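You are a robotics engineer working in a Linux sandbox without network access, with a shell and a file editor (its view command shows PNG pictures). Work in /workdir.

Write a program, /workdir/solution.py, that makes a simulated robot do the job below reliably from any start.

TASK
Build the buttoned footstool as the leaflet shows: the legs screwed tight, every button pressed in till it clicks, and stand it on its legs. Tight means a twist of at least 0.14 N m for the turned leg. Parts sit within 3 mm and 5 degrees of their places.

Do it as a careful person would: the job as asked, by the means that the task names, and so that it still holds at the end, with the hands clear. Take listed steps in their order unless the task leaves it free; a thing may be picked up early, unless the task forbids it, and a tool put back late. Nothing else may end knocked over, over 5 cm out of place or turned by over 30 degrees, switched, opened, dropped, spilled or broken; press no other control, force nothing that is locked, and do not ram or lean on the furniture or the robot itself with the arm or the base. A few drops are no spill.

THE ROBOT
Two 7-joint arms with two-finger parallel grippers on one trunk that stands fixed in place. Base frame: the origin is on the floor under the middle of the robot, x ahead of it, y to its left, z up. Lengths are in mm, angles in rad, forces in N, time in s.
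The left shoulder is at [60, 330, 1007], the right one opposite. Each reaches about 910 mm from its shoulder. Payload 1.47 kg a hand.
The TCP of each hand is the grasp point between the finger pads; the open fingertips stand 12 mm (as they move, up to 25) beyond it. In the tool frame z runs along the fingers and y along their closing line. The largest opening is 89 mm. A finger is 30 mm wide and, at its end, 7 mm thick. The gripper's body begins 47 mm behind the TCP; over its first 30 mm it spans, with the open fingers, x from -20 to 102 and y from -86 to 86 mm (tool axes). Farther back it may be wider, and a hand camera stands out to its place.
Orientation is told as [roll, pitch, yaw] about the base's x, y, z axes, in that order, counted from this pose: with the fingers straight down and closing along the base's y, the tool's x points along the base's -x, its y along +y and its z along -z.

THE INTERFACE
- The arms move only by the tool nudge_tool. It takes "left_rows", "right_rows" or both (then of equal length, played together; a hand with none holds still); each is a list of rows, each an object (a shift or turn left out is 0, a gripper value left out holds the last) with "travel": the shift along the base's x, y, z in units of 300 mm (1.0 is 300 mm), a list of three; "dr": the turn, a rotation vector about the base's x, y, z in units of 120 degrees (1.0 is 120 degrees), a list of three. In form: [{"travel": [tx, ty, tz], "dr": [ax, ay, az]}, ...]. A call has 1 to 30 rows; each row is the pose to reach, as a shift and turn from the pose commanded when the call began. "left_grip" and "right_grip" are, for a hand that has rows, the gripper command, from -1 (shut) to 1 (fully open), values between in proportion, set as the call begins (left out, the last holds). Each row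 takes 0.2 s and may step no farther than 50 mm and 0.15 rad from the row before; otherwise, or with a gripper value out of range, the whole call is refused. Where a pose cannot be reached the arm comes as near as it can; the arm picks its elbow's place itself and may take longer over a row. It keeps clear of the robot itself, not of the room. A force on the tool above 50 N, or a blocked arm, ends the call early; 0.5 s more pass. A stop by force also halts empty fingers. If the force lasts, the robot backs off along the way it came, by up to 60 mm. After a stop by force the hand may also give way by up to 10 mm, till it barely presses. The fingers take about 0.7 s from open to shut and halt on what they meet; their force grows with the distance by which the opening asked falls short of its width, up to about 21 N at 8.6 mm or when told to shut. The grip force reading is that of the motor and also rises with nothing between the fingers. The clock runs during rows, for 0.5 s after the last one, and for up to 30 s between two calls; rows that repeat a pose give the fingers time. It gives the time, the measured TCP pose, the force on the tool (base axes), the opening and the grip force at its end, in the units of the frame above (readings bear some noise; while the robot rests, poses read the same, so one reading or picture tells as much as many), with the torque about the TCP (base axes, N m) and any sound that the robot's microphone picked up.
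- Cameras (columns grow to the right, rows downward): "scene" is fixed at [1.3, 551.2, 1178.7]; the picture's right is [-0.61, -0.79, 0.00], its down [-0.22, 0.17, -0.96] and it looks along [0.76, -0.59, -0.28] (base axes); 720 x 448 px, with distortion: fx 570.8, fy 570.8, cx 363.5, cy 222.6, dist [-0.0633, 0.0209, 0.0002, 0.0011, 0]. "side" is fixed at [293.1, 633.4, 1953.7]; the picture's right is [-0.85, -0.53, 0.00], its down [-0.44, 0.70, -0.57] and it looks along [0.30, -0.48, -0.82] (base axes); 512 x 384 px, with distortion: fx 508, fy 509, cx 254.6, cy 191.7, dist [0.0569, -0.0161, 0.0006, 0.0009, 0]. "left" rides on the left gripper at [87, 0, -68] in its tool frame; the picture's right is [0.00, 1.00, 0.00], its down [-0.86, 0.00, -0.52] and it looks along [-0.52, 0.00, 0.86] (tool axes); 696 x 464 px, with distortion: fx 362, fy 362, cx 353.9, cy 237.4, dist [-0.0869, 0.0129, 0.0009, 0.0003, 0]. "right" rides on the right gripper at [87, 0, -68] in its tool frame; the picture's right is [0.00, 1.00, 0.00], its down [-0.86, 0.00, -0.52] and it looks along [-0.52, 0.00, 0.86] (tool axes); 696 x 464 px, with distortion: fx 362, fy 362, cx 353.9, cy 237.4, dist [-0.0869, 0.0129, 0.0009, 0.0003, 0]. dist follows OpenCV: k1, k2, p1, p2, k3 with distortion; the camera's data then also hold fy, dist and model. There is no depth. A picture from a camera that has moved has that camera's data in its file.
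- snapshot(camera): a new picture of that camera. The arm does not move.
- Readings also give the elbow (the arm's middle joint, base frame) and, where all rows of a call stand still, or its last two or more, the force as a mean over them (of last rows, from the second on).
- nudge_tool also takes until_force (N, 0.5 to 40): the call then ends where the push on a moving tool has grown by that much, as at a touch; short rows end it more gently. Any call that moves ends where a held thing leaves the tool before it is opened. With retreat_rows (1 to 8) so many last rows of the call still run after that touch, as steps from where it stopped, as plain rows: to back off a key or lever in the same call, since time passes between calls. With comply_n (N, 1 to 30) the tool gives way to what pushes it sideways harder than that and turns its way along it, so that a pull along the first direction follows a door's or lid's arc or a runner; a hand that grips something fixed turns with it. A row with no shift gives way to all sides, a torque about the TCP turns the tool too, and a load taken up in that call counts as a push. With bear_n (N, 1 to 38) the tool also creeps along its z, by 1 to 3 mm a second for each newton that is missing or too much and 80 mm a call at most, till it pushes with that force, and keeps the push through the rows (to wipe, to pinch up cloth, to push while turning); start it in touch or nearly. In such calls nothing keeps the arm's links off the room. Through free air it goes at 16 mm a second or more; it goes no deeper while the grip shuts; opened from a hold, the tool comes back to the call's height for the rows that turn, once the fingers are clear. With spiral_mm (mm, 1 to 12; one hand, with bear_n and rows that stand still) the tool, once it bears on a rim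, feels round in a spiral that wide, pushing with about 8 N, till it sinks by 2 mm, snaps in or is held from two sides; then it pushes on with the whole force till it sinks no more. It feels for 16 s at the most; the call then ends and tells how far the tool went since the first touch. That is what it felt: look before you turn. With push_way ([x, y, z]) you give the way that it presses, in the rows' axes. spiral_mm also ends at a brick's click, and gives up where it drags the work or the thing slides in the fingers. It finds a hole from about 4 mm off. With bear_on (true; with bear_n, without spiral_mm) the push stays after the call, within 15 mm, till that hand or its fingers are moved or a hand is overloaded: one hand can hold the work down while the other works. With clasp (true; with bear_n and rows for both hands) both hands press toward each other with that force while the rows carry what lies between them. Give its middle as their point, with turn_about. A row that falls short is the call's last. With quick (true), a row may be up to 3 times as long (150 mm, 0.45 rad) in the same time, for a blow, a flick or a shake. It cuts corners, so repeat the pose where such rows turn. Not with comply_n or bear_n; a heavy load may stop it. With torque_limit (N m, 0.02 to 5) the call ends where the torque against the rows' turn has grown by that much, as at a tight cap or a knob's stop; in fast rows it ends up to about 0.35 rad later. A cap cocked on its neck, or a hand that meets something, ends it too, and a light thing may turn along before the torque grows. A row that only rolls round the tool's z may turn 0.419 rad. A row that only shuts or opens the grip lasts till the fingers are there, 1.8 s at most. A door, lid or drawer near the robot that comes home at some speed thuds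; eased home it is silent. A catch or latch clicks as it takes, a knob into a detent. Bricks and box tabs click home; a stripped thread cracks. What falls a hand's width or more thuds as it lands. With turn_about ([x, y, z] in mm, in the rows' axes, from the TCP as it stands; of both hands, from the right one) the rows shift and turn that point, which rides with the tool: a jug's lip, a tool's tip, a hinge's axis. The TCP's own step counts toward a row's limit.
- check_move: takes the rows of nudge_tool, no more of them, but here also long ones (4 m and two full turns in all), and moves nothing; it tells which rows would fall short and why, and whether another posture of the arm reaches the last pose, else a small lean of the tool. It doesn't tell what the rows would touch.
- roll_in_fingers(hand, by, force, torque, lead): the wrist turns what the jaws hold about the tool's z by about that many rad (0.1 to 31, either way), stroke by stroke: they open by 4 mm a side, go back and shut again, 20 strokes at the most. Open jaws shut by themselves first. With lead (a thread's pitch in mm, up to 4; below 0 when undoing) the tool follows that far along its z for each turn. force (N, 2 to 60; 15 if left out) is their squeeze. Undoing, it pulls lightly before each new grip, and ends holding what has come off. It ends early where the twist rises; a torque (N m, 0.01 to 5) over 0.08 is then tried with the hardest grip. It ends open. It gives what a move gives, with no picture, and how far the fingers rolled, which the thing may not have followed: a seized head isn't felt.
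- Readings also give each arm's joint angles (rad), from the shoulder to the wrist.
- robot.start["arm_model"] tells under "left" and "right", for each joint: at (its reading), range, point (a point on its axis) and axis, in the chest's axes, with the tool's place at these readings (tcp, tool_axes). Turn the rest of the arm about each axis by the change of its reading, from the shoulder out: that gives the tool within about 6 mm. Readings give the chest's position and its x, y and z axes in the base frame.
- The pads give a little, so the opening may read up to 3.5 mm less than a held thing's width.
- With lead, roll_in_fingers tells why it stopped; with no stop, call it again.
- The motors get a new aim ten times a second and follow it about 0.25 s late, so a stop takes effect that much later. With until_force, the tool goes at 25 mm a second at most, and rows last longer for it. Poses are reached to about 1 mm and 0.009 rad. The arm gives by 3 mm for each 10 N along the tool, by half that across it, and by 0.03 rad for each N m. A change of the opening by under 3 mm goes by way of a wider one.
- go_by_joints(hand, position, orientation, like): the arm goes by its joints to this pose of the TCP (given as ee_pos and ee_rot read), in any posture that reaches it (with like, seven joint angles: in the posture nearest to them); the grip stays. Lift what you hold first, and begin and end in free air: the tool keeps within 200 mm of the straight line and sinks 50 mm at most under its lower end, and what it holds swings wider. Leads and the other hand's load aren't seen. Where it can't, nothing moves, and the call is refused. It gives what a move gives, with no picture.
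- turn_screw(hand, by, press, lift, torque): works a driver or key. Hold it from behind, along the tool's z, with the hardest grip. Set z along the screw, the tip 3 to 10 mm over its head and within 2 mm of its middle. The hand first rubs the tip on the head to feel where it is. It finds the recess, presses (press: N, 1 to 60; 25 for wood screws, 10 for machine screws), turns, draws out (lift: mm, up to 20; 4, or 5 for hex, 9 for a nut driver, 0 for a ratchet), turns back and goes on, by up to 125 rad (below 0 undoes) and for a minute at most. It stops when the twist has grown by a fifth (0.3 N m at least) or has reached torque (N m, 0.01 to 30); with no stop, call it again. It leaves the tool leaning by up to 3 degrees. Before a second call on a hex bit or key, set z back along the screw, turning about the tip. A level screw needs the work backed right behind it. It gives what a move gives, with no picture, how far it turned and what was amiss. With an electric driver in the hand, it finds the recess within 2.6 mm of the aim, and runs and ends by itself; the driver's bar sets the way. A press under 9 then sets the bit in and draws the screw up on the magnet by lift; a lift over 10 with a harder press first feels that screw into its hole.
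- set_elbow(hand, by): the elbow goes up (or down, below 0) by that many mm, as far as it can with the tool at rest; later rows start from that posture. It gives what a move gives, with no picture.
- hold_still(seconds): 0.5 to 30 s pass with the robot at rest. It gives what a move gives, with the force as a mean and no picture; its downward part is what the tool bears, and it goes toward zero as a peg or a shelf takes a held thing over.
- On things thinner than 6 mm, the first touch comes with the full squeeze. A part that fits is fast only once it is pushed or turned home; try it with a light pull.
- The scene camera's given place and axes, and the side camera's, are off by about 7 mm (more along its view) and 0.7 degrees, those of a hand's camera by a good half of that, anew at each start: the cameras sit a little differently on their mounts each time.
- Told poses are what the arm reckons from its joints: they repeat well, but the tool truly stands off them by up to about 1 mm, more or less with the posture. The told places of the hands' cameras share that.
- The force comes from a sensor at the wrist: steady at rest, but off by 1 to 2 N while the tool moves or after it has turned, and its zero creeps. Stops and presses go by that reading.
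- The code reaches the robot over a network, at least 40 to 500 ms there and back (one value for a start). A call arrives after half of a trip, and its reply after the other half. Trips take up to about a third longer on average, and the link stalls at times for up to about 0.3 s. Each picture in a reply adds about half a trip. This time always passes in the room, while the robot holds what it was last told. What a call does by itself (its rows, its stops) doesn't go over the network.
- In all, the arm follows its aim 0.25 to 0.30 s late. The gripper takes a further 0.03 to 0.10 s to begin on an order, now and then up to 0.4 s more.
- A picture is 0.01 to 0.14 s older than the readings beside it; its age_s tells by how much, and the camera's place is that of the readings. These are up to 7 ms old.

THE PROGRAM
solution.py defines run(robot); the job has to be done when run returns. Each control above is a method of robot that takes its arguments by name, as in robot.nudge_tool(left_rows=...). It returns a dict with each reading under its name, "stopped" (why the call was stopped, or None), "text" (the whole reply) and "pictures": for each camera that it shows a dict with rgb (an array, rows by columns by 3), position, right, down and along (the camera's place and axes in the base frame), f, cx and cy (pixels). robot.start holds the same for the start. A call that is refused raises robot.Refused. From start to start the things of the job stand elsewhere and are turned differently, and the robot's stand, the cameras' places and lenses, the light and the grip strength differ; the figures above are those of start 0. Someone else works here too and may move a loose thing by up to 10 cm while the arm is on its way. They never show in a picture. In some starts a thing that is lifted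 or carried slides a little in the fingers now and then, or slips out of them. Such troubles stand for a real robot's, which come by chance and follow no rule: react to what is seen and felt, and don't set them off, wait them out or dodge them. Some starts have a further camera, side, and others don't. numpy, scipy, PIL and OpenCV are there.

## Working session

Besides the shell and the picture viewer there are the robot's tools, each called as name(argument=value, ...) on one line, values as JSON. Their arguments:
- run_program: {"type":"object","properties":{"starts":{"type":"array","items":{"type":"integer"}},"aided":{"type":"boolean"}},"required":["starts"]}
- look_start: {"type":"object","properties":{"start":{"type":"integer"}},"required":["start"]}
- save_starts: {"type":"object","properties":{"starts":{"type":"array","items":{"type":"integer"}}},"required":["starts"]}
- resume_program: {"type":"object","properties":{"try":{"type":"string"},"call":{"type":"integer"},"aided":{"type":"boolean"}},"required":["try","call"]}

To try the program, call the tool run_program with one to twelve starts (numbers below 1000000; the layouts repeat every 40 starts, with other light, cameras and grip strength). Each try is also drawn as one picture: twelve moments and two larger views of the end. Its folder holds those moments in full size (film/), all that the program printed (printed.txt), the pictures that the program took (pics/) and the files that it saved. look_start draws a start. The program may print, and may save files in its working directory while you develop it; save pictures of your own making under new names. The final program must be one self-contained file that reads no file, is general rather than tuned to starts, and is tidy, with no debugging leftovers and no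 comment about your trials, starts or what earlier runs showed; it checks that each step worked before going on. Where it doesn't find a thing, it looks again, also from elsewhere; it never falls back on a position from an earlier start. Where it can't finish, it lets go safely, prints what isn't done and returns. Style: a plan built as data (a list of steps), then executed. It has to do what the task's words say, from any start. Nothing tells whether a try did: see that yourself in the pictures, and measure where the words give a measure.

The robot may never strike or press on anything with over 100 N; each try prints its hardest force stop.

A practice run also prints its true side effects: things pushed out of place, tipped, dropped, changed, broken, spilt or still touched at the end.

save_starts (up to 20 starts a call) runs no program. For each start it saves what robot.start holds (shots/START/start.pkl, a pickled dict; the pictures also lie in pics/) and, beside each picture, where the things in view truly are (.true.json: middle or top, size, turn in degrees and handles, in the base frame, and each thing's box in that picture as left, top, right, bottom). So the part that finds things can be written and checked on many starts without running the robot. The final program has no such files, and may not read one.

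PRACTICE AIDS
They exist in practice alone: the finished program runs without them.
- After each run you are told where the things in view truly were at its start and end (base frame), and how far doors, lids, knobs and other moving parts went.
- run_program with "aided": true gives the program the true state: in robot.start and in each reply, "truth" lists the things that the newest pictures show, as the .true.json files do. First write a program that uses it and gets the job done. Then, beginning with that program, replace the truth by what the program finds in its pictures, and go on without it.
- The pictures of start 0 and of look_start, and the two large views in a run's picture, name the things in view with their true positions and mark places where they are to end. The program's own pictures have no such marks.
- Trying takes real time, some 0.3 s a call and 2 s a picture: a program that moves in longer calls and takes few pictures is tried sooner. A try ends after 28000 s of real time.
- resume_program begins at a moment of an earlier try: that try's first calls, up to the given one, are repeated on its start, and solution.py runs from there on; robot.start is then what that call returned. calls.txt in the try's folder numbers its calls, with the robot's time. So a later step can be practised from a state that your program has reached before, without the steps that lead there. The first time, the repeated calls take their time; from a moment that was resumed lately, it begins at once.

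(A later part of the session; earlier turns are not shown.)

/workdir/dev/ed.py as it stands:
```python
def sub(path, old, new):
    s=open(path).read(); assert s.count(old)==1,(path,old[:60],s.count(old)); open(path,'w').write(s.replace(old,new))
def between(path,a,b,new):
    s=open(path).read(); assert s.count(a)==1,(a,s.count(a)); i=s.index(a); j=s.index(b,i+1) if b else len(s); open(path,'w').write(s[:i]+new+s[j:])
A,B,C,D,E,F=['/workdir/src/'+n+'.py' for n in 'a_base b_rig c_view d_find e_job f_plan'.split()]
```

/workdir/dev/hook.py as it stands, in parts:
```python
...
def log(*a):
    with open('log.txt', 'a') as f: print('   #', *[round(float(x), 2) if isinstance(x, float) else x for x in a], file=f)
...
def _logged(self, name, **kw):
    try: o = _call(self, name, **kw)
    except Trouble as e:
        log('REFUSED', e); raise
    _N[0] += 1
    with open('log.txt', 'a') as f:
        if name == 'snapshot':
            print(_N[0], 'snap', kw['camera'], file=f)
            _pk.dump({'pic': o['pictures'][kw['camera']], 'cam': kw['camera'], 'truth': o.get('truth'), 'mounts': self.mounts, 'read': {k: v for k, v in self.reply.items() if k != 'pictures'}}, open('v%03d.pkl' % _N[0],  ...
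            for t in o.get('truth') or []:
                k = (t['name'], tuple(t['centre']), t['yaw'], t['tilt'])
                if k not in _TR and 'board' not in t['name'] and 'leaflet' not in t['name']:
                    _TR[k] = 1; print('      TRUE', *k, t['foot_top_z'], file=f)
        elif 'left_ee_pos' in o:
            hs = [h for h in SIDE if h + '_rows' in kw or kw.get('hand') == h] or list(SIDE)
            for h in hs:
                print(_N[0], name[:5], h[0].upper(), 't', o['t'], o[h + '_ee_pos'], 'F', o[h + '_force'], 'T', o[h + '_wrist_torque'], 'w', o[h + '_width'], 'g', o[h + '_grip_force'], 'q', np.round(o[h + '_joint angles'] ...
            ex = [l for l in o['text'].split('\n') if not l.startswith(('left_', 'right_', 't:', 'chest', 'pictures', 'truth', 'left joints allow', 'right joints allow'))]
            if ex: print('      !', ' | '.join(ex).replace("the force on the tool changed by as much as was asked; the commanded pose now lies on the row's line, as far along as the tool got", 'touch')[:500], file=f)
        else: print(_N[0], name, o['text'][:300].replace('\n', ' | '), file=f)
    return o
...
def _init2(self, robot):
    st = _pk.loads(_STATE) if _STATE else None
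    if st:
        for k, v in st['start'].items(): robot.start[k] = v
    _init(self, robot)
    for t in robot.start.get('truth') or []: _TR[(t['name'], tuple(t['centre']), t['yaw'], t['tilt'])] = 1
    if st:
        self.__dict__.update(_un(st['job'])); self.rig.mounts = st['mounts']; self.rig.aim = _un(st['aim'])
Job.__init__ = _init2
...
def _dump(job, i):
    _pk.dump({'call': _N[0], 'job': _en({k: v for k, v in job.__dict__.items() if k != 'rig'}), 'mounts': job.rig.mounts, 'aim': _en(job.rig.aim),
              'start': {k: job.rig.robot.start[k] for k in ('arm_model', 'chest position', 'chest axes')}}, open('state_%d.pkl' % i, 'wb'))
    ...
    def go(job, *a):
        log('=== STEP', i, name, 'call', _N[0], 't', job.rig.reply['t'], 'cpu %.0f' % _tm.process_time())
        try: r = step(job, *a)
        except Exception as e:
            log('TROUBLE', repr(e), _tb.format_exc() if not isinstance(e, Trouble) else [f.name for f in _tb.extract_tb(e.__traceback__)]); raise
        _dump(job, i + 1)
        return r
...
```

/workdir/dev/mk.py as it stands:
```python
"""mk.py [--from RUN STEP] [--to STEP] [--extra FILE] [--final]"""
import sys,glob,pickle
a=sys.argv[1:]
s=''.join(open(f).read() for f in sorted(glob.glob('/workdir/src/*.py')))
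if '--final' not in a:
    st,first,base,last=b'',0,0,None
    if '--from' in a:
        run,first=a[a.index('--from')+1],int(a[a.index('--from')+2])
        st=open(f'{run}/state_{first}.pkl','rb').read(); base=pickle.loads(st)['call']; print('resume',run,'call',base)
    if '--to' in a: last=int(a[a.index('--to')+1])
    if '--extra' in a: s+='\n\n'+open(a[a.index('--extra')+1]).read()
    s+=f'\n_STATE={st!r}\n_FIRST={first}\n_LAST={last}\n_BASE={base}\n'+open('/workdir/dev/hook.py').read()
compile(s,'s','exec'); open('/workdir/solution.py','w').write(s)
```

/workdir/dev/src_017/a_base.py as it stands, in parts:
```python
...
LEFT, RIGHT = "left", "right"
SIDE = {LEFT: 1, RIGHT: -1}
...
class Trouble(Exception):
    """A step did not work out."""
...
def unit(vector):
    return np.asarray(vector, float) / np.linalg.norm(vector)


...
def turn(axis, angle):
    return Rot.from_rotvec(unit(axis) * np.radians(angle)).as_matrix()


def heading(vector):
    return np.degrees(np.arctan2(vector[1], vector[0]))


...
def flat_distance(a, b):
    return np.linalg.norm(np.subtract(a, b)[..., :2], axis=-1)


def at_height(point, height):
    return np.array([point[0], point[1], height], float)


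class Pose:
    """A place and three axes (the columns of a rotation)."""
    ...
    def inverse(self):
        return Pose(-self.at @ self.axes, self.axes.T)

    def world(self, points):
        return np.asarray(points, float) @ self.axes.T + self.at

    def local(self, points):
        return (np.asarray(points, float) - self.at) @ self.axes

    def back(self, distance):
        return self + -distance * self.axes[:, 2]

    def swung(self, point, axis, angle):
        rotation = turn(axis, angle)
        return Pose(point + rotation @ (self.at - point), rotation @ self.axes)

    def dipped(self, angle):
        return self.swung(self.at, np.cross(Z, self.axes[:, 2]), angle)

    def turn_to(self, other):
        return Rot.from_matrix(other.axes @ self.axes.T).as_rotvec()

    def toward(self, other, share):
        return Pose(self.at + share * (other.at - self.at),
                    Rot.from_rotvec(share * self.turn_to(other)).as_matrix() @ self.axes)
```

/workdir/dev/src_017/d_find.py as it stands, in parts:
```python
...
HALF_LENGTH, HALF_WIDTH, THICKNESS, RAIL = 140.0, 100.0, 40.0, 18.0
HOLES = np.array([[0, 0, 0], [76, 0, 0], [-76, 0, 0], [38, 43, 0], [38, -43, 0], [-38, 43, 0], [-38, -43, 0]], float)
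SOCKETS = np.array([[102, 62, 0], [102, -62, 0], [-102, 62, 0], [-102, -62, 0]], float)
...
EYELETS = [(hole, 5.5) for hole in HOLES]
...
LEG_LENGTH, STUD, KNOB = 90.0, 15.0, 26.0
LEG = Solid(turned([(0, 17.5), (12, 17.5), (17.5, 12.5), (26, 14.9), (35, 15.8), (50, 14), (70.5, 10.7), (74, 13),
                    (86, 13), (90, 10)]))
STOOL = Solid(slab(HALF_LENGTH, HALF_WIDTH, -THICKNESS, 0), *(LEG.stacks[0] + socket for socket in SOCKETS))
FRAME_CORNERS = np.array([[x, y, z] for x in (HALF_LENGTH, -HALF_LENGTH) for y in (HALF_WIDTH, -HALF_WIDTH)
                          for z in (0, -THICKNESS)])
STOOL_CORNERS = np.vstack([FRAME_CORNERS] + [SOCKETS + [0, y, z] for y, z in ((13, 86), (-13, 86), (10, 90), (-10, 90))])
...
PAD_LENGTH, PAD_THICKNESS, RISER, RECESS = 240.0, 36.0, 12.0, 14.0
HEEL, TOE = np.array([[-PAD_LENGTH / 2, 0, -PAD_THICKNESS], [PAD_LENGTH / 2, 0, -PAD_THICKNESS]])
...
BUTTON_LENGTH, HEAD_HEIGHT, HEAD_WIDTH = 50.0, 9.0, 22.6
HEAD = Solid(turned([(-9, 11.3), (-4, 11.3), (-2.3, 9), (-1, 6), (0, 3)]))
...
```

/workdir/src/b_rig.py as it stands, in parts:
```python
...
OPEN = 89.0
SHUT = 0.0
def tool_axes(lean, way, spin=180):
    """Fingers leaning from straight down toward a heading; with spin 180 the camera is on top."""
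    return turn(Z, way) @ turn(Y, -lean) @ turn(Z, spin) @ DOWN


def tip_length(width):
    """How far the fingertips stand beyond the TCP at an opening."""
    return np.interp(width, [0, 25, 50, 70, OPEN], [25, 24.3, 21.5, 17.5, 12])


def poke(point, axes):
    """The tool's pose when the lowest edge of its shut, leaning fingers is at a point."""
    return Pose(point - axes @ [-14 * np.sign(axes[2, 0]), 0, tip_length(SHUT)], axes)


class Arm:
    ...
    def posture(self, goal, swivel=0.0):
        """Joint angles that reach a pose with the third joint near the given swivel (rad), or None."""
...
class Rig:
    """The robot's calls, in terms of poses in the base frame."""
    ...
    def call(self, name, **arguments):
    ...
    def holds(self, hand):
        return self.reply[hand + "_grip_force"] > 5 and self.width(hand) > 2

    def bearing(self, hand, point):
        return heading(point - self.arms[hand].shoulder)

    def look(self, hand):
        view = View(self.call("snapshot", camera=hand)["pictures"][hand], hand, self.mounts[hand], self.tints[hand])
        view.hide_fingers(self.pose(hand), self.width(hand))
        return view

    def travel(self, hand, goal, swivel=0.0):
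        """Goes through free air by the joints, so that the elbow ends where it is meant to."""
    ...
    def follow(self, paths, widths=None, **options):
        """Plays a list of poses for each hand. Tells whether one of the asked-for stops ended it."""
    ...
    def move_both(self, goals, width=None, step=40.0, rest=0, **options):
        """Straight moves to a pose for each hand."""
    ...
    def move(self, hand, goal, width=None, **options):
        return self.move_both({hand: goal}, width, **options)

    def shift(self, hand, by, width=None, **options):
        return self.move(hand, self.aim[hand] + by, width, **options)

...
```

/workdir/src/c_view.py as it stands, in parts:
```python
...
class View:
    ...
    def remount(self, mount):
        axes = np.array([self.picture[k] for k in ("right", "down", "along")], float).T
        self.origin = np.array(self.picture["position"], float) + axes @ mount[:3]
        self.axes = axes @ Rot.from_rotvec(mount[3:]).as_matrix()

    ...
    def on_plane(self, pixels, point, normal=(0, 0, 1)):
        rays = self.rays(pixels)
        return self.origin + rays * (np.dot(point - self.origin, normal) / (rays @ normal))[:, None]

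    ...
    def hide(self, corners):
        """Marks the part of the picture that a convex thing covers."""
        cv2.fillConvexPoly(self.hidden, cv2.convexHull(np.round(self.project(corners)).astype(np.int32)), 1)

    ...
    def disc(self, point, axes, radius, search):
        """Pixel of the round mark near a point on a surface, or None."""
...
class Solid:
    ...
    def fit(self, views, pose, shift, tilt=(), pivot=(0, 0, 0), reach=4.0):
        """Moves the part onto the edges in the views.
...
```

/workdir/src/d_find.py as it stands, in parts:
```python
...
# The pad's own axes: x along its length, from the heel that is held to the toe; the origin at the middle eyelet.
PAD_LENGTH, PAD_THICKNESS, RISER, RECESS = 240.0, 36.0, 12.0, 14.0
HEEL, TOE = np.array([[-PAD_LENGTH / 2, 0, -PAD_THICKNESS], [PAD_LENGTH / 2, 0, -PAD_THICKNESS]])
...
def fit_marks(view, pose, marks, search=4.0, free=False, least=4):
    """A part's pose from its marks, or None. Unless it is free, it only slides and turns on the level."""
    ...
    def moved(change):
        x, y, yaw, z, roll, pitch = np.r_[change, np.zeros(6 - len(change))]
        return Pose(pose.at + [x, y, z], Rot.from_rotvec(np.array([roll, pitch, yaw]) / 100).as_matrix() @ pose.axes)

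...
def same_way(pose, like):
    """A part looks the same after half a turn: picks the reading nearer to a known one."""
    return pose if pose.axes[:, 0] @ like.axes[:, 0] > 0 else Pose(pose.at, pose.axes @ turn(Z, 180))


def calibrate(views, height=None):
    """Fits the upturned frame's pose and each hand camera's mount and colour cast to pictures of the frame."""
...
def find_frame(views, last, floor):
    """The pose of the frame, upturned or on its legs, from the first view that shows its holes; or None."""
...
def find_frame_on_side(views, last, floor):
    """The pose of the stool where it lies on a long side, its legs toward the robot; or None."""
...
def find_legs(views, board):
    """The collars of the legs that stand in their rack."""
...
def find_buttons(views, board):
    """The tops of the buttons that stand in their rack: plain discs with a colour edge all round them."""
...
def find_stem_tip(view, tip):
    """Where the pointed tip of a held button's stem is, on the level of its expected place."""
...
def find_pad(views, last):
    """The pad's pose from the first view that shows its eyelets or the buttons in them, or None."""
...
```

View /workdir/my/cloth.png

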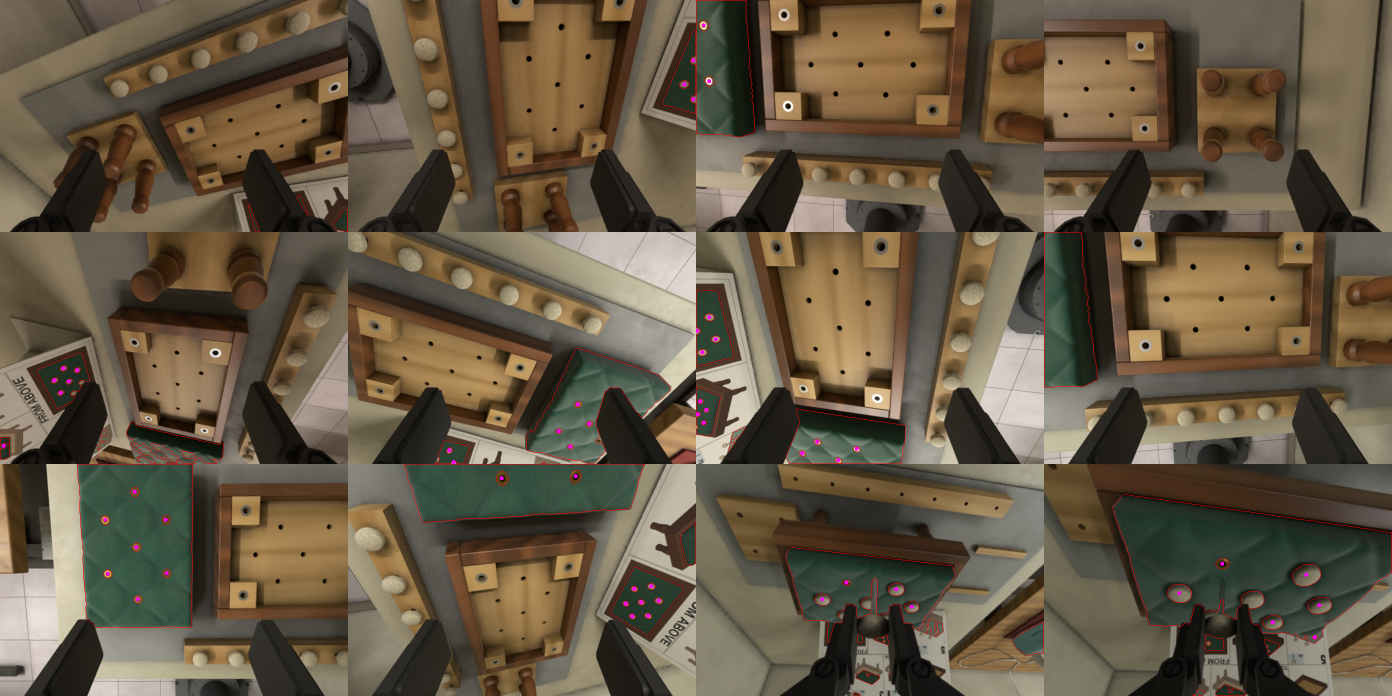

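```bash
cd /workdir && cat > src/e_job.py <<'EOF'
# ---------------------------------------------------------------- the job

TIGHT = 0.25  # N m
PITCH = 1.25
TUCK = {LEFT: 0.0, RIGHT: -0.6}
REST = {LEFT: (470, 380, 1060), RIGHT: (470, -270, 1060)}
OTHER = {LEFT: RIGHT, RIGHT: LEFT}

# Places and attitudes (lean, way, spin) from which the left hand sees all parts; the right hand mirrors them.
TOUR = [((600, 90, 970), (0, 0, 20)), ((660, 0, 960), (12, -30, 120)), ((650, 30, 960), (25, -15, 195)),
        ((680, 210, 990), (25, 0, 180)), ((700, 160, 960), (15, -20, 290))]


def search_pattern(spacing):
    """Level offsets: a spot itself, twice, then a ring about it."""
    return [0 * X] * 2 + [turn(Z, angle) @ X * spacing for angle in range(0, 360, 60)]


def sloped(toe, way, slope):
    """The pose of the pad when it slopes down toward its toe."""
    axes = turn(Z, way) @ turn(Y, slope)
    return Pose(toe - axes @ TOE, axes)


def under(heel, way, slope, width, overlap):
    """The tool's pose when its sloping lower finger reaches some way under the pad's heel."""
    axes = tool_axes(90 - slope, way, 270)
    return Pose(heel - axes @ [0, -width / 2, tip_length(width) - overlap], axes)


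class Job:
    """What is known of the parts, and the steps that put them together. Each step can be begun anew."""

    def __init__(self, robot):
        self.rig = Rig(robot)
        self.board = None  # the kit's board: its origin under the middle button, y along their row
        self.room = None  # the near, right and left bounds of the free room on the board
        self.frame = None
        self.pad = None
        self.legs = []
        self.buttons = []
        self.taken = None  # the right hand's pose where it took the leg or button that it holds
        self.held = None  # the pose of that part in the hand
        self.surveys = 0
        self.quarters = 0
        self.filled = []
        self.strokes = 0
        self.padded = False

    # ---- looking

    def park(self, hand):
        rest = Pose(REST[hand], tool_axes(0, 0, SIDE[hand] * 150))
        if np.linalg.norm(self.rig.aim[hand].at - rest.at) > 5:
            self.rig.travel(hand, rest)

    def tour(self, rise):
        """Pictures of the whole work place, by one hand after the other."""
        views = []
        for hand in (RIGHT, LEFT):
            side = SIDE[hand]
            self.park(OTHER[hand])
            for (x, y, z), (lean, way, spin) in TOUR:
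                self.rig.travel(hand, Pose([x, side * y, z + rise], tool_axes(lean, side * way, side * spin)))
                views.append(self.rig.look(hand))
        self.park(LEFT)
        return views

    def viewpoints(self, hand, point):
        """Pictures of a place, each from somewhere else."""
        way = self.rig.bearing(hand, point)
        for lean, swing, distance in ((30, 0, 175), (35, 20, 230), (30, -20, 200)):
            axes = tool_axes(lean, way + SIDE[hand] * swing)
            stand = Pose(point - axes @ [-35, 0, distance], axes)
            if self.rig.arms[hand].posture(stand) is not None:
                self.rig.travel(hand, stand)
                yield self.rig.look(hand)

    def see_frame(self, views):
        frame = find_frame(views, self.frame, self.board.at[2])
        if frame is None:
            raise Trouble("the frame was not found")
        self.frame = frame

    def see_pad(self, views):
        pad = find_pad(views, self.pad)
        if pad is None:
            raise Trouble("the pad was not found")
        self.pad = pad

    def rail_toward(self, way):
        """The middle of the upturned frame's rail that faces most nearly a given way."""
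        middles = self.frame.world(np.r_[np.eye(3)[:2], -np.eye(3)[:2]] * [HALF_LENGTH - RAIL / 2, HALF_WIDTH - RAIL / 2, 0])
        return max(middles, key=lambda middle: unit(middle - self.frame.at) @ way)

    def feel_height(self, point):
        rig = self.rig
        over = Pose(point + tip_length(SHUT) * Z, tool_axes(0, 0))
        rig.travel(LEFT, over + 120 * Z)
        rig.move(LEFT, over + 9 * Z, SHUT, rest=2)
        if not rig.shift(LEFT, -18 * Z, step=1, until_force=3):
            raise Trouble("the fingers did not meet the frame")
        height = rig.pose(LEFT).at[2] - tip_length(SHUT)
        log('felt', height, point[2])
        rig.move(LEFT, over + 120 * Z, OPEN)
        return height

    def survey(self):
        """Finds the parts, the free room between them, and how the hand cameras sit."""
        rig = self.rig
        self.surveys += 1
        views = self.tour(30 * (self.surveys - 1))
        self.frame = calibrate(views)[0]
        frame, rig.mounts, rig.tints = calibrate(views, self.feel_height(self.rail_toward(-X)))
        self.frame = same_way(frame, Pose(Z, turn(Z, -90)))
        for view in views:
            view.remount(rig.mounts[view.hand])
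            view.tint = rig.tints[view.hand]
        floor = frame + -THICKNESS * Z
        self.legs, self.buttons, self.pad = find_legs(views, floor), find_buttons(views, floor), find_pad(views, Pose(Z))
        if len(self.legs) < len(SOCKETS) or len(self.buttons) < len(HOLES) or self.pad is None:
            raise Trouble("not all parts were found")
        row = sorted(self.buttons, key=lambda button: button[1])
        self.board = Pose(at_height(np.mean(row, axis=0), floor.at[2]), turn(Z, heading(row[-1] - row[0]) - 90))
        self.room = (24, self.board.local(self.legs)[:, 1].max() + 33, self.board.local(self.pad.at)[1] - 89)

    def settled(self, pose, corners, lift):
        """The nearest pose that keeps the corners in the free room, the lowest of them just above the board."""
        near, right, left = self.room
        points = self.board.local(pose.world(corners))
        low, high = points.min(0), points.max(0)
        return pose + self.board.axes @ [max(near - low[0], 0), max(right - low[1], 0) + min(left - high[1], 0),
                                         lift - low[2]]

    # ---- after trouble

    def let_go(self, keep=False):
        """Sets down what the hands hold and draws them clear; a leg or button may be kept for another go."""
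        rig = self.rig
        rig.aim = {hand: rig.pose(hand) for hand in SIDE}
        if not rig.holds(RIGHT):
            self.taken = None
        if self.taken is not None:
            rig.shift(RIGHT, max(REST[RIGHT][2] - 20 - rig.aim[RIGHT].at[2], 0) * (Z - 0.1 * X), step=15)
            if keep:
                return
            rig.travel(RIGHT, self.taken + 180 * Z)
            self.taken = None
        holding = [hand for hand in SIDE if rig.holds(hand)]
        if holding:
            rig.move_both({hand: rig.aim[hand] + -180 * Z for hand in holding}, step=6, until_force=3)
        for hand in SIDE:
            if rig.aim[hand].at[2] < REST[hand][2] - 20:
                rig.grip(hand, max(rig.width(hand) + 14, 38))
                rig.move(hand, rig.aim[hand].back(45), step=15)
                rig.shift(hand, max(REST[hand][2] - 40 - rig.aim[hand].at[2], 0) * (Z - 0.2 * X))

    def take_stock(self):
        """Looks at everything anew, and slides the upturned frame back if it is out of its place."""
        if self.board is None:
            return
        views = self.tour(95)
        floor = self.board.at[2]
        if self.padded:
            self.see_pad(views)
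            self.level_pad()
        else:
            self.pad = find_pad(views, self.pad) or self.pad
            frame = find_frame(views, self.frame, floor)
            if frame is None and len(self.filled) == len(SOCKETS):
                frame = find_frame_on_side(views, self.frame, floor)
            self.frame = frame or self.frame
        for view in views:
            view.hide(self.frame.world(FRAME_CORNERS))
        self.legs, self.buttons = find_legs(views, self.board), find_buttons(views, self.board)
        log('stock', self.frame.at, self.frame.axes[:, 2], self.pad.at, len(self.legs), len(self.buttons))
        if self.frame.axes[2, 2] > 0.7:
            self.turn_frame(self.quarters)

    # ---- legs

    def pick_leg(self):
        """Draws the next leg from the rack."""
        rig = self.rig
        if not self.legs:
            raise Trouble("no further leg was found")
        self.legs.sort(key=lambda leg: self.board.local(leg) @ [0.3, 1, 0])
        base = self.legs[-1]
        axes = tool_axes(15, rig.bearing(RIGHT, base))
        rig.travel(RIGHT, Pose(base + 165 * Z, axes).back(6))
        rig.move(RIGHT, Pose(base + 120 * Z, axes).back(6), 50, rest=1)
        leg, share = LEG.fit([rig.look(RIGHT)], Pose(base), np.diag([3, 3, 0.3]))
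        if share < 0.5:
            raise Trouble("the leg is not where it was")
        rig.move(RIGHT, Pose(leg.at + 75 * Z, axes).back(6), step=20)
        self.take(leg, KNOB)
        self.legs.pop()
        rig.follow({RIGHT: [rig.aim[RIGHT] + rise * Z for rise in (6, 12, 18, 30, 45, 63)]})

    def take(self, part, width):
        rig = self.rig
        rig.grip(RIGHT, SHUT)
        if abs(rig.width(RIGHT) - width) > 4:
            raise Trouble("the fingers missed the part")
        self.taken = rig.pose(RIGHT)
        self.held = self.taken.inverse() @ part

    def fetch(self, pick):
        """Brings a leg or button into the right hand, unless it holds one already."""
        self.park(LEFT)
        if self.taken is None:
            pick()
        else:
            self.rig.travel(RIGHT, self.taken + 180 * Z)

    def upright(self, way):
        """The tool's axes when the held part is upright and the fingers lean a given way."""
        axes = self.held.axes.T
        return turn(Z, way - heading(axes[:, 2])) @ axes

    def set_leg(self, hand):
        """Stands a leg in the free socket nearest to a hand."""
        rig = self.rig
        index = min(set(range(len(SOCKETS))) - set(self.filled),
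                    key=lambda free: flat_distance(self.frame.world(SOCKETS[free]), rig.arms[hand].shoulder))
        self.fetch(self.pick_leg)
        socket, tip = self.frame.world(SOCKETS[index]), self.held.world(-STUD * Z)
        axes = self.upright(rig.bearing(RIGHT, socket))
        for offset in search_pattern(1.4):
            rig.move(RIGHT, Pose(socket + 30 * Z - axes @ tip, axes), step=25, rest=1)
            view, tool = rig.look(RIGHT), rig.pose(RIGHT)
            self.see_frame([view])
            if flat_distance(socket, self.frame.world(SOCKETS[index])) > 15:
                raise Trouble("the frame is not where it was")
            leg, share = LEG.fit([view], tool @ self.held, 3 * np.eye(3), [0.05 * tool.axes[:, 1]], pivot=75 * Z)
            log('in hand', tool.local(leg.world(-STUD * Z)) - tip, leg.axes[:, 2], share)
            self.held = tool.inverse() @ leg
            socket, tip = self.frame.world(SOCKETS[index]), self.held.world(-STUD * Z)
            rig.move(RIGHT, Pose(socket + offset + 4 * Z - axes @ tip, axes), step=15)
            rig.shift(RIGHT, -13 * Z, step=3, until_force=3)
            log('peck', offset, rig.pose(RIGHT).world(tip) - socket)
            if socket[2] - rig.pose(RIGHT).world(tip)[2] > 5.5:
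                break
        else:
            raise Trouble("the stud did not find its socket")
        rig.grip(RIGHT, 46)
        self.taken, self.strokes = None, 4
        self.filled.append(index)
        rig.shift(RIGHT, 50 * Z, step=25)

    def see_leg(self, hand, gap):
        """The pose of the leg that was set in last; gap is how far its collar should stand off the frame."""
        socket = self.frame.world(SOCKETS[self.filled[-1]])
        self.rig.travel(hand, Pose(socket + 137 * Z, tool_axes(8, self.rig.bearing(hand, socket))))
        view = self.rig.look(hand)
        self.see_frame([view])
        leg, share = LEG.fit([view], self.frame @ Pose(SOCKETS[self.filled[-1]] + gap * Z), np.diag([0.5, 0.5, 4]),
                             [0.006 * gap * X, 0.006 * gap * Y])
        log('leg', self.frame.local(leg.at), leg.axes[:, 2], share)
        if share < 0.5 or flat_distance(leg.at, socket) > 15:
            raise Trouble("the leg does not stand where it should")
        return leg

    def screw_leg(self, hand):
        """Spins the last leg down with long, light strokes, then tightens it."""
        rig = self.rig
        self.park(OTHER[hand])
        socket = at_height(self.see_leg(hand, self.strokes * PITCH).at, self.frame.at[2])
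        way = rig.bearing(hand, socket)
        middle = Pose(socket + 84 * Z, tool_axes(0, way))
        rig.move(hand, middle + 30 * Z, 42)
        rig.move(hand, middle, step=15)
        spare = np.degrees(rig.reply[hand + "_joint angles"][6])
        stroke = [middle.swung(middle.at, Z, angle + spare) for angle in np.linspace(160, -160, 15)]
        wind_up = [middle.swung(middle.at, Z, angle) for angle in np.linspace(0, 160 + spare, 10)[1:]]
        while self.strokes:
            self.strokes -= 1
            rig.follow({hand: wind_up})
            rig.grip(hand, KNOB - 4, rest=1)
            rig.follow({hand: stroke[1:]})
            rig.grip(hand, 38, rest=0)
            wind_up = stroke[-2::-1]
            if not self.strokes:
                rig.follow({hand: wind_up[:9]})
        reply = rig.call("roll_in_fingers", hand=hand, by=20, force=15, torque=TIGHT, lead=PITCH)
        rig.aim[hand] = rig.pose(hand)
        rig.grip(hand, 50, rest=0)
        rig.move(hand, Pose(socket + 135 * Z, turn(turn(Z, way) @ Y, -8) @ rig.aim[hand].axes), step=25)
        if "torque asked" not in (reply["stopped"] or ""):
            raise Trouble("the leg did not come tight")
        if self.see_leg(hand, 0).at[2] - socket[2] > 3:
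            raise Trouble("the leg's collar does not sit on the frame")

    def turn_frame(self, quarters):
        """Slides the frame round by its left rail, to so many quarter turns from how it lay at first."""
        rig = self.rig
        self.quarters = quarters
        self.park(RIGHT)
        self.see_frame(self.viewpoints(LEFT, self.frame.at))
        for _ in range(3):
            rail = self.rail_toward(turn(Z, -20) @ Y)
            lean = np.interp(flat_distance(rail, rig.arms[LEFT].shoulder), [760, 850], [12, 35])
            pinch = self.frame.inverse() @ Pose(rail - (18 - lean / 4) * Z,
                                                tool_axes(lean, heading(rail - self.frame.at) - 90)).back(24)
            corners = np.vstack([FRAME_CORNERS, pinch.world([[x, y, 0] for x in (20, -20) for y in (34, -34)])])
            goal = self.settled(Pose([self.board.at[0], 5, 0], turn(Z, 90 * quarters - 90) @ self.board.axes), corners, 0)
            angle = np.degrees(self.frame.turn_to(goal)[2])
            if abs(angle) < 4 and np.all(np.abs(self.frame.at - goal.at - 12 * X) < [25, 15, 5]):
                return
            rig.travel(LEFT, self.frame @ pinch + [-30, 0, 130])
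            rig.move(LEFT, self.frame @ pinch + 35 * Z, 34)
            rig.move(LEFT, self.frame @ pinch, step=15)
            rig.grip(LEFT, SHUT)
            if abs(rig.width(LEFT) - RAIL) > 4:
                raise Trouble("the fingers missed the rail")
            first, self.frame = self.frame, self.frame.toward(goal, 0.5)
            path = [self.settled(first.swung(first.at, Z, share * angle) + share ** 3 * (goal.at - first.at), corners, 1.5)
                    for share in np.linspace(0, 1, 29)]
            rig.follow({LEFT: [pose @ pinch for pose in path + [goal]]})
            rig.grip(LEFT, 32)
            self.frame = goal
            rig.shift(LEFT, 30 * Z)
            rig.shift(LEFT, [-40, 15, 100])
            self.see_frame(self.viewpoints(LEFT, self.frame.at))
        raise Trouble("the frame did not come to its place")

    # ---- turning the stool over

    def tumble(self, grips, angle, place):
        """Both hands roll the stool toward the robot, close above the board."""
        middle = self.frame.world([0, 0, -THICKNESS / 2])
        slide = self.board.world([*place, 0]) - middle
        path = [self.settled(self.frame.swung(middle, self.frame.axes[:, 0], -angle * share) + share * slide, STOOL_CORNERS, 4)
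                for share in np.linspace(0, 1, 29)]
        path.append(self.settled(path[-1], STOOL_CORNERS, 0))
        self.rig.follow({hand: [pose @ grip for pose in path] for hand, grip in grips.items()})
        self.frame = path[-1]

    def tip_on_side(self):
        """Takes the two far legs and lays the stool on its long side."""
        rig = self.rig
        self.park(LEFT)
        grips = {hand: Pose(SOCKETS[0] * [side, -1, 0] + 76 * Z, tool_axes(50, -90 - side * 70, 0)).back(6)
                 for hand, side in SIDE.items()}
        for hand in (RIGHT, LEFT):
            rig.travel(hand, (self.frame @ grips[hand]).back(60) + 70 * Z, TUCK[hand])
        rig.move_both({hand: (self.frame @ grip).back(55) for hand, grip in grips.items()}, 55)
        rig.move_both({hand: self.frame @ grip for hand, grip in grips.items()}, step=15)
        rig.grip(SIDE, SHUT)
        if any(abs(rig.width(hand) - KNOB) > 5 for hand in SIDE):
            raise Trouble("the fingers missed a leg")
        self.tumble(grips, 90, (self.room[0] + 110, self.board.local(self.frame.at)[1]))

    def stand_up(self):
        """One hand after the other changes over to a short rail; then they set the stool on its legs."""
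        rig = self.rig
        grips = {hand: Pose([side * (HALF_LENGTH - 3), 0, -THICKNESS / 2], turn(X, 90) @ tool_axes(45, 90 + side * 90, 0))
                 for hand, side in SIDE.items()}
        for hand, grip in grips.items():
            if rig.holds(hand):
                rig.grip(hand, 55)
                rig.move(hand, rig.aim[hand].back(60), step=20)
                seen, share = STOOL.fit([rig.look(hand)], self.frame, np.diag([4, 4, 1]), 0.02 * np.eye(3), reach=8)
                log('side', seen.at, seen.at - self.frame.at, np.degrees(self.frame.turn_to(seen)), share)
                if share < 0.6 or flat_distance(seen.at, self.frame.at) > 9:
                    raise Trouble("the stool does not lie where it should")
                rig.shift(hand, 90 * Z)
            rig.travel(hand, (self.frame @ grip).back(70) + [-50, 0, 90], TUCK[hand])
            rig.move(hand, (self.frame @ grip).back(60), 66)
            rig.move(hand, self.frame @ grip, step=15)
            rig.grip(hand, SHUT)
            if abs(rig.width(hand) - THICKNESS) > 5:
                raise Trouble("the fingers missed the rail")
        self.tumble(grips, np.degrees(np.arccos(-self.frame.axes[2, 2])), (self.room[0] + 108, self.room[2] - 222))
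        rig.grip(SIDE, 54)
        rig.move_both({hand: rig.aim[hand].back(46).dipped(16) + 3 * Z for hand in SIDE}, step=12)
        rig.move_both({hand: rig.aim[hand] + 120 * Z for hand in SIDE})

    def turn_over(self):
        if self.frame.axes[2, 2] > 0.7:
            self.tip_on_side()
        if self.frame.axes[2, 2] > -0.7:
            self.stand_up()
        self.park(LEFT)
        self.see_frame(self.viewpoints(RIGHT, self.seat().at))
        if self.frame.axes[2, 2] > 0:
            raise Trouble("the stool does not stand on its legs")

    # ---- the pad

    def seat(self):
        """Where the pad belongs in the upright stool, its toe to the right."""
        return same_way(self.frame @ Pose((RECESS - THICKNESS - PAD_THICKNESS) * Z, turn(X, 180)), Pose(Z, turn(Z, -90)))

    def level_pad(self):
        """Notes that the pad lies flat in the recess. If it is off by more than its play, the stool has moved."""
        seat = self.seat()
        self.pad = same_way(Pose(at_height(self.pad.at, seat.at[2]), turn(Z, heading(self.pad.axes[:, 0]))), seat)
        if flat_distance(self.pad.world(HOLES), seat.world(HOLES)).max() > 3:
            self.frame = self.pad @ seat.inverse() @ self.frame
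        self.padded = True

    def pick_pad(self):
        """Hooks a finger under the pad's near end, raises that end, takes a deeper hold and lifts."""
        rig = self.rig
        floor = self.board.at[2]
        self.pad = same_way(self.pad, self.board)
        self.see_pad(self.viewpoints(LEFT, self.pad.at))
        heel, way = self.pad.world(HEEL), heading(self.pad.axes[:, 0])
        ahead = turn(Z, way) @ X
        log('pad', self.pad.at, way, heel)
        if heel[2] - floor < 8:
            raise Trouble("no finger fits under the pad")
        start = under(heel - 10 * ahead, way, 52, 80, 9)
        rig.travel(LEFT, start + 90 * Z, -0.3)
        rig.move(LEFT, start + 6 * Z, 80, step=20, rest=1)
        rig.shift(LEFT, -9 * Z, step=1, until_force=2)
        log('board touch', rig.pose(LEFT).at - start.at)
        rig.move(LEFT, Pose(at_height(start.at, rig.pose(LEFT).at[2] + 0.8) + 12 * ahead, start.axes), step=2)
        toe = at_height(self.pad.world(TOE), floor)
        heels = [sloped(toe + (2 + slope / 13) * ahead, way, slope).world(HEEL)
                 for slope in np.linspace(1 + np.degrees((heel[2] - floor) / PAD_LENGTH), 52, 25)]
        rig.follow({LEFT: [under(heel, way, 52, 80, 9) for heel in heels]})
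        rig.move(LEFT, under(heels[-1], way, 52, 80, 28), step=3)
        for width in (68, 56, 44):
            rig.move(LEFT, under(heels[-1], way, 52, width, 28), width)
        rig.move(LEFT, under(heels[-1], way, 52, PAD_THICKNESS, 28), SHUT, rest=2)
        if abs(rig.width(LEFT) - PAD_THICKNESS) > 5:
            raise Trouble("the fingers do not hold the pad")
        rig.shift(LEFT, 150 * Z, step=10)
        return under(HEEL, 0, 0, PAD_THICKNESS, 26).inverse()

    def see_held_pad(self, held):
        """The pad's pose in the left hand, as the right hand's camera sees it."""
        view, tool = self.rig.look(RIGHT), self.rig.pose(LEFT)
        pad = fit_marks(view, tool @ held, EYELETS, search=18, free=True)
        if pad is None:
            raise Trouble("the pad was not found in the hand")
        log('pad in hand', (tool @ held).local(pad.at), np.degrees((tool @ held).turn_to(pad)))
        self.pad = pad
        return tool.inverse() @ pad

    def lay_pad(self):
        """Puts one corner of the toe into the recess, then the other, and lets the heel down from a finger."""
        rig = self.rig
        watch = tool_axes(25, 60)
        rig.travel(RIGHT, Pose(self.seat().at - watch @ [-10, 0, 190], watch))
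        held = self.pick_pad()
        self.see_frame([rig.look(RIGHT)])
        seat, pad = self.seat(), rig.aim[LEFT] @ held
        way = heading(seat.axes[:, 0])
        ends = [[*pad.world(TOE), heading(pad.axes[:, 0]), 52], [*seat.world(TOE + [-10, 0, 35]), way, 14]]
        rig.follow({LEFT: [sloped(row[:3], *row[3:]) @ held.inverse() for row in np.linspace(*ends, 31)[1:]]})

        def tucked(aside, height, roll):
            pose = sloped(seat.world(TOE + [-9, aside, height]), way, 14)
            return pose.swung(pose.world(TOE - PAD_WIDTH / 2 * Y), pose.axes[:, 0], roll) @ held.inverse()

        for _ in range(3):
            held = self.see_held_pad(held)
            stages = [(5, 24, 7), (5, 4, 7), (-3.5, 4, 7), (-3.5, 4, 0), (-1, 3, 0)]
            rig.move(LEFT, tucked(*stages[0]), step=8)
            rig.follow({LEFT: [tucked(*row) for pair in zip(stages, stages[1:]) for row in np.linspace(*pair, 8)[1:]]})
            held = self.see_held_pad(held)
            log('toe', seat.local(self.pad.world(TOE)) - TOE, np.degrees(seat.turn_to(self.pad)))
            if all(seat.local(self.pad.world(TOE + side * PAD_WIDTH / 2 * Y))[2] - TOE[2] < RECESS - 5 for side in (1, -1)):
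                break
            rig.move(LEFT, tucked(0, 35, 0), step=8)
        rig.move(LEFT, sloped(seat.world(TOE - 4 * X), way, 7.5) @ held.inverse(), step=3)
        rig.shift(LEFT, 9 * seat.axes[:, 0], step=0.8, until_force=2.5)
        heel = (rig.pose(LEFT) @ held).world(HEEL)
        overlap = tip_length(PAD_THICKNESS) - held.world(HEEL)[2]
        log('overlap', overlap, seat.local(heel))
        for width in (46, 56, 66, 76):
            rig.move(LEFT, under(heel, way, 7.5, width, overlap), width)
        rig.follow({LEFT: [under(heel, way, slope, 76, overlap) for slope in np.linspace(7.5, 40, 9)]
                    + [under(heel - 5 * share * Z, way, 40 + 12 * share, 76, overlap - share * (overlap + 8))
                       for share in np.linspace(0, 1, 16)]})
        rig.move(LEFT, rig.aim[LEFT].back(40) + 30 * Z, step=15)

    def push_pad(self, extra):
        """Shut fingers push on the pad's side, where it stands farthest out of the recess."""
        rig = self.rig
        seat = same_way(self.seat(), self.pad)
        half = np.array([PAD_LENGTH, PAD_WIDTH, 0]) / 2

        def excess(spot, out):
            low = spot - PAD_THICKNESS * Z
            return (seat.local(self.pad.world(low)) - low) @ out

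        spots = [(half * (out + share * np.cross(Z, out)), out, abs(share)) for out in (X, Y, -X, -Y) for share in (0, 0.6, -0.6)]
        spot, out, _ = max(spots, key=lambda choice: excess(*choice[:2]) - 2.5 * choice[2])
        edge, inward = self.pad.world(spot), -unit(at_height(self.pad.axes @ out, 0))
        hand = min(SIDE, key=lambda side: flat_distance(edge, rig.arms[side].shoulder))
        lean = np.interp(flat_distance(edge, rig.arms[hand].shoulder), [660, 830], [6, 38])
        axes = tool_axes(lean, rig.bearing(hand, edge))
        tool = poke(edge - 11 * Z, axes)
        tips = tool.world([[x, y, tip_length(SHUT) - z] for x in range(-15, 16, 2) for y in (7, -7) for z in range(12)])
        tool += -((tips[tips[:, 2] < edge[2]] - edge) @ inward).max() * inward
        log('push', hand, spot, excess(spot, out))
        self.park(OTHER[hand])
        rig.travel(hand, tool + (60 * Z - 8 * inward))
        rig.move(hand, tool + -8 * inward, SHUT, step=15, rest=1)
        rig.move(hand, tool + (min(excess(spot, out), 40) + extra) * inward, step=1.5, until_force=6)
        rig.shift(hand, -6 * inward, step=3)
        rig.shift(hand, 60 * Z, 50)
        return hand

    def fit_pad(self):
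        """Lays the pad in and sees that it lies flat; while it rests on the rim, a fingertip pushes it home."""
        if self.pad.at[2] < self.seat().at[2] - RECESS:
            self.lay_pad()
        for attempt in range(10):
            self.park(LEFT)
            seat = self.seat()
            self.see_pad(self.viewpoints(RIGHT, seat.at))
            log('laid', seat.local(self.pad.at), np.degrees(seat.turn_to(self.pad)))
            if self.pad.at[2] < seat.at[2] - RECESS:
                break
            if self.pad.at[2] < seat.at[2] + RECESS / 2 and self.pad.axes[2, 2] > np.cos(np.radians(1.3)):
                self.level_pad()
                return
            self.push_pad(1.5 + attempt / 3)
        raise Trouble("the pad does not lie flat in the frame")

    # ---- buttons

    def pick_button(self, lean):
        """Draws the next button from the rack."""
        rig = self.rig
        if not self.buttons:
            raise Trouble("no further button was found")
        self.buttons.sort(key=lambda button: button[1])
        top = self.buttons[-1]
        axes = tool_axes(lean, heading(self.board.axes[:, 0]), 0)
        rig.travel(RIGHT, Pose(top + [-15, 0, 175], axes))
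        rig.move(RIGHT, Pose(top + 25 * Z, axes).back(18), 38, rest=1)
        head, share = HEAD.fit([rig.look(RIGHT)], Pose(top), np.diag([3, 3, 0.2]))
        log('head', head.at - top, share)
        if share < 0.5:
            raise Trouble("the button is not where it was")
        rig.move(RIGHT, Pose(head.at - 6.5 * Z, axes).back(18), step=10)
        self.take(head, HEAD_WIDTH)
        self.buttons.pop()
        rig.follow({RIGHT: [rig.aim[RIGHT] + rise * Z for rise in (6, 14, 24, 36, 60, 90, 120, 150, 175)]})

    def set_button(self, index):
        """Threads the next button into an eyelet, and on into the frame's hole below it."""
        rig = self.rig
        eyelet = self.pad.world(HOLES[index])
        self.fetch(lambda: self.pick_button(np.interp(flat_distance(eyelet, rig.arms[RIGHT].shoulder), [710, 800], [17, 29])))
        tip, axes = self.held.world(-BUTTON_LENGTH * Z), self.upright(rig.bearing(RIGHT, eyelet) - 18)
        rig.clicked = False
        for count, offset in enumerate(search_pattern(2)):
            rig.move(RIGHT, Pose(eyelet + (18 + count % 2 * 8) * Z - axes @ tip, axes), step=30, rest=1)
            view, tool = rig.look(RIGHT), rig.pose(RIGHT)
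            pixel = view.disc(eyelet, self.pad.axes, 5.5, 8)
            if pixel is None:
                if count:
                    raise Trouble("the eyelet is not where it was")
                continue
            log('tip', find_stem_tip(view, tool.world(tip)) - tool.world(tip))
            eyelet, tip = view.on_plane(pixel[None], eyelet)[0], tool.local(find_stem_tip(view, tool.world(tip)))
            log('eyelet', eyelet - self.seat().world(HOLES[index]))
            rig.move(RIGHT, Pose(eyelet + offset + 5 * Z - axes @ tip, axes), step=15)
            rig.shift(RIGHT, -16 * Z, step=2, until_force=4)
            depth = eyelet[2] - rig.pose(RIGHT).world(tip)[2]
            log('peck', offset, rig.pose(RIGHT).world(tip) - eyelet)
            if depth > 6:
                break
            tip = tip + min(depth, 0) * Z @ axes
        else:
            raise Trouble("the stem did not find its eyelet")
        waist = self.held.at + 0.4 * (tip - self.held.at)
        rig.move(RIGHT, Pose(self.seat().world(HOLES[index] - 3 * Z) - axes @ waist, axes), step=3, until_force=7)
        log('in', rig.pose(RIGHT).world(tip) - eyelet)
        rig.grip(RIGHT, 34, rest=1)
        self.taken = None
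        rig.shift(RIGHT, 30 * Z)
        if not self.sees_head(rig.look(RIGHT), index):
            raise Trouble("the button does not stand in its eyelet")

    def sees_head(self, view, index):
        top = self.seat().world(HOLES[index] + (HEAD_HEIGHT + 1) * Z)
        head, share = HEAD.fit([view], Pose(top), np.diag([2, 2, 1]))
        log('loose', head.at - top, share)
        return share > 0.6 and flat_distance(head.at, top) < 7

    def press_button(self, index):
        """Presses on the head till it clicks; if it doesn't at once, the fingertip works it round a little."""
        rig = self.rig
        top = self.seat().world(HOLES[index] + HEAD_HEIGHT * Z)
        lean = np.interp(flat_distance(top, rig.arms[RIGHT].shoulder), [710, 800], [17, 29])
        touch = poke(top, tool_axes(lean, rig.bearing(RIGHT, top) - 18, 0))
        if np.linalg.norm(rig.aim[RIGHT].turn_to(touch)) > 0.2:
            rig.travel(RIGHT, touch + 50 * Z)
        for offset in search_pattern(3):
            rig.move(RIGHT, touch + 10 * Z, SHUT, rest=1)
            rig.shift(RIGHT, -20 * Z, step=1.5, until_force=10)
            if offset.any():
                rig.shift(RIGHT, offset, step=0.5, bear_n=8, push_way=[0, 0, -1])
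            log('pressed', rig.pose(RIGHT).at - touch.at, int(rig.clicked))
            if rig.clicked:
                break
        rig.move(RIGHT, touch + 50 * Z, 38)
        if not rig.clicked:
            raise Trouble("the button did not click")

    def inspect(self):
        """Sees that all the heads sit in their places, and takes the hands away."""
        unseen = range(len(HOLES))
        for view in self.viewpoints(RIGHT, self.seat().at):
            unseen = [index for index in unseen if not self.sees_head(view, index)]
            if not unseen:
                self.park(RIGHT)
                return
        raise Trouble("not all the buttons sit in their places")


EOF
cat > src/f_plan.py <<'EOF'
# ---------------------------------------------------------------- the plan

ATTEMPTS = 4
BUTTON_ORDER = {"middle left": 2, "middle": 0, "middle right": 1,
                "far left": 5, "far right": 3, "near left": 6, "near right": 4}

PLAN = [
    ("find the parts", Job.survey, ()),
    ("set the first leg in", Job.set_leg, (RIGHT,)),
    ("screw the first leg tight", Job.screw_leg, (RIGHT,)),
    ("slide the frame a quarter round", Job.turn_frame, (1,)),
    ("set the second leg in", Job.set_leg, (RIGHT,)),
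    ("screw the second leg tight", Job.screw_leg, (RIGHT,)),
    ("slide the frame another quarter round", Job.turn_frame, (2,)),
    ("set the third leg in", Job.set_leg, (LEFT,)),
    ("screw the third leg tight", Job.screw_leg, (LEFT,)),
    ("set the fourth leg in", Job.set_leg, (RIGHT,)),
    ("screw the fourth leg tight", Job.screw_leg, (RIGHT,)),
    ("stand the stool on its legs", Job.turn_over, ()),
    ("lay the pad in", Job.fit_pad, ()),
    *[(f"{verb} the {place} button in", step, (index,)) for place, index in BUTTON_ORDER.items()
      for verb, step in (("set", Job.set_button), ("press", Job.press_button))],
    ("look the stool over", Job.inspect, ()),
]


def carry_out(job, name, step, arguments):
    """Does one step, after trouble with a fresh look at everything. Tells whether it worked."""
    for attempt in range(ATTEMPTS):
        try:
            if attempt:
                job.let_go(keep=True)
                job.take_stock()
            step(job, *arguments)
            return True
        except Trouble as trouble:
            print(f"Trouble with '{name}': {trouble}")
    return False


def run(robot):
    job = Job(robot)
    steps = list(PLAN)
    while steps and carry_out(job, *steps[0]):
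        steps.pop(0)
    if not steps:
        print("The footstool is built and stands on its legs.")
        return
    try:
        job.let_go()
    except Trouble as trouble:
        print(f"Trouble with letting go: {trouble}")
    print("Not done: " + "; ".join(name for name, *_ in steps))
EOF
python3 - <<'EOF'
exec(open('/workdir/dev/ed.py').read())
sub(D,'PAD_LENGTH, PAD_THICKNESS, RISER, RECESS = 240.0, 36.0, 12.0, 14.0','PAD_LENGTH, PAD_WIDTH, PAD_THICKNESS, RECESS = 240.0, 160.0, 36.0, 14.0')
sub(E,'''        rig.shift(hand, 60 * Z, 50)
        return hand
''','''        rig.shift(hand, 60 * Z, 50)
''')
H='/workdir/dev/hook.py'
sub(H,"'mounts': self.mounts,","'mounts': self.mounts, 'tints': self.tints,")
sub(H,"'mounts': job.rig.mounts,","'mounts': job.rig.mounts, 'tints': job.rig.tints,")
sub(H,"self.rig.mounts = st['mounts'];","self.rig.mounts = st['mounts']; self.rig.tints = st.get('tints', self.rig.tints);")
EOF
cat > dev/x3.py <<'EOF'
def _prep(job):
    job.padded = True; job.quarters = 2
PLAN = [None]*31
PLAN = [("x", _prep, ())]*32 + [("press", Job.press_button, (4,)), ("stock", Job.take_stock, ()), ("inspect", Job.inspect, ())]
EOF
python3 dev/mk.py --from runs/017_start11 31 --extra dev/x3.py
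```

```text
resume runs/017_start11 call 399
```

resume_program(try="017_start11", call=399, aided=true)

```text
start 11: the program ran to its end; ended at 1125 s after 196 calls; force stops 0; side effects: none; picture: runs/018_start11/film.png
truly, at the start (base frame, mm): footstool frame middle [731.0, 10.0, 789.0], turned -92.0 degrees; stool pad middle [751.0, 270.0, 799.0], turned -2.0 degrees; turned leg middle [640.0, -272.0, 824.0], turned -92.0 degrees; turned leg middle [643.0, -197.0, 824.0], turned -92.0 degrees; turned leg middle [725.0, -275.0, 824.0], turned -92.0 degrees; turned leg middle [728.0, -200.0, 824.0], turned -92.0 degrees; covered button middle [576.0, 183.0, 794.0], turned -92.0 degrees; covered button middle [574.0, 127.0, 794.0], turned -92.0 degrees; covered button middle [572.0, 72.0, 794.0], turned -92.0 degrees; covered button middle [570.0, 16.0, 794.0], turned -92.0 degrees; covered button middle [568.0, -40.0, 794.0], turned -92.0 degrees; covered button middle [565.0, -96.0, 794.0], turned -92.0 degrees; covered button middle [563.0, -152.0, 794.0], turned -92.0 degrees; grey job board middle [711.0, 11.0, 779.0], turned -92.0 degrees
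truly, at the end (base frame, mm): footstool frame middle [705.0, -21.0, 879.0], turned 87.0 degrees; stool pad middle [706.0, -20.0, 903.0], turned -93.0 degrees; turned leg middle [760.0, -126.0, 821.0], turned -109.0 degrees; turned leg middle [637.0, -119.0, 821.0], turned 165.0 degrees; turned leg middle [773.0, 77.0, 821.0], turned -125.0 degrees; turned leg middle [649.0, 85.0, 821.0], turned 71.0 degrees; covered button middle [709.0, 55.0, 906.0], turned -72.0 degrees; covered button middle [705.0, -21.0, 906.0], turned -71.0 degrees; covered button middle [700.0, -97.0, 906.0], turned -88.0 degrees; covered button middle [750.0, 15.0, 906.0], turned -78.0 degrees; covered button middle [745.0, -61.0, 906.0], turned -84.0 degrees; covered button middle [664.0, 20.0, 906.0], turned -74.0 degrees; covered button middle [659.0, -56.0, 906.0], turned -81.0 degrees; grey job board middle [712.0, 11.0, 779.0], turned -92.0 degrees
Trouble with 'press': the button did not click
Trouble with 'press': the button did not click
Trouble with 'press': the button did not click
The footstool is built and stands on its legs.
```

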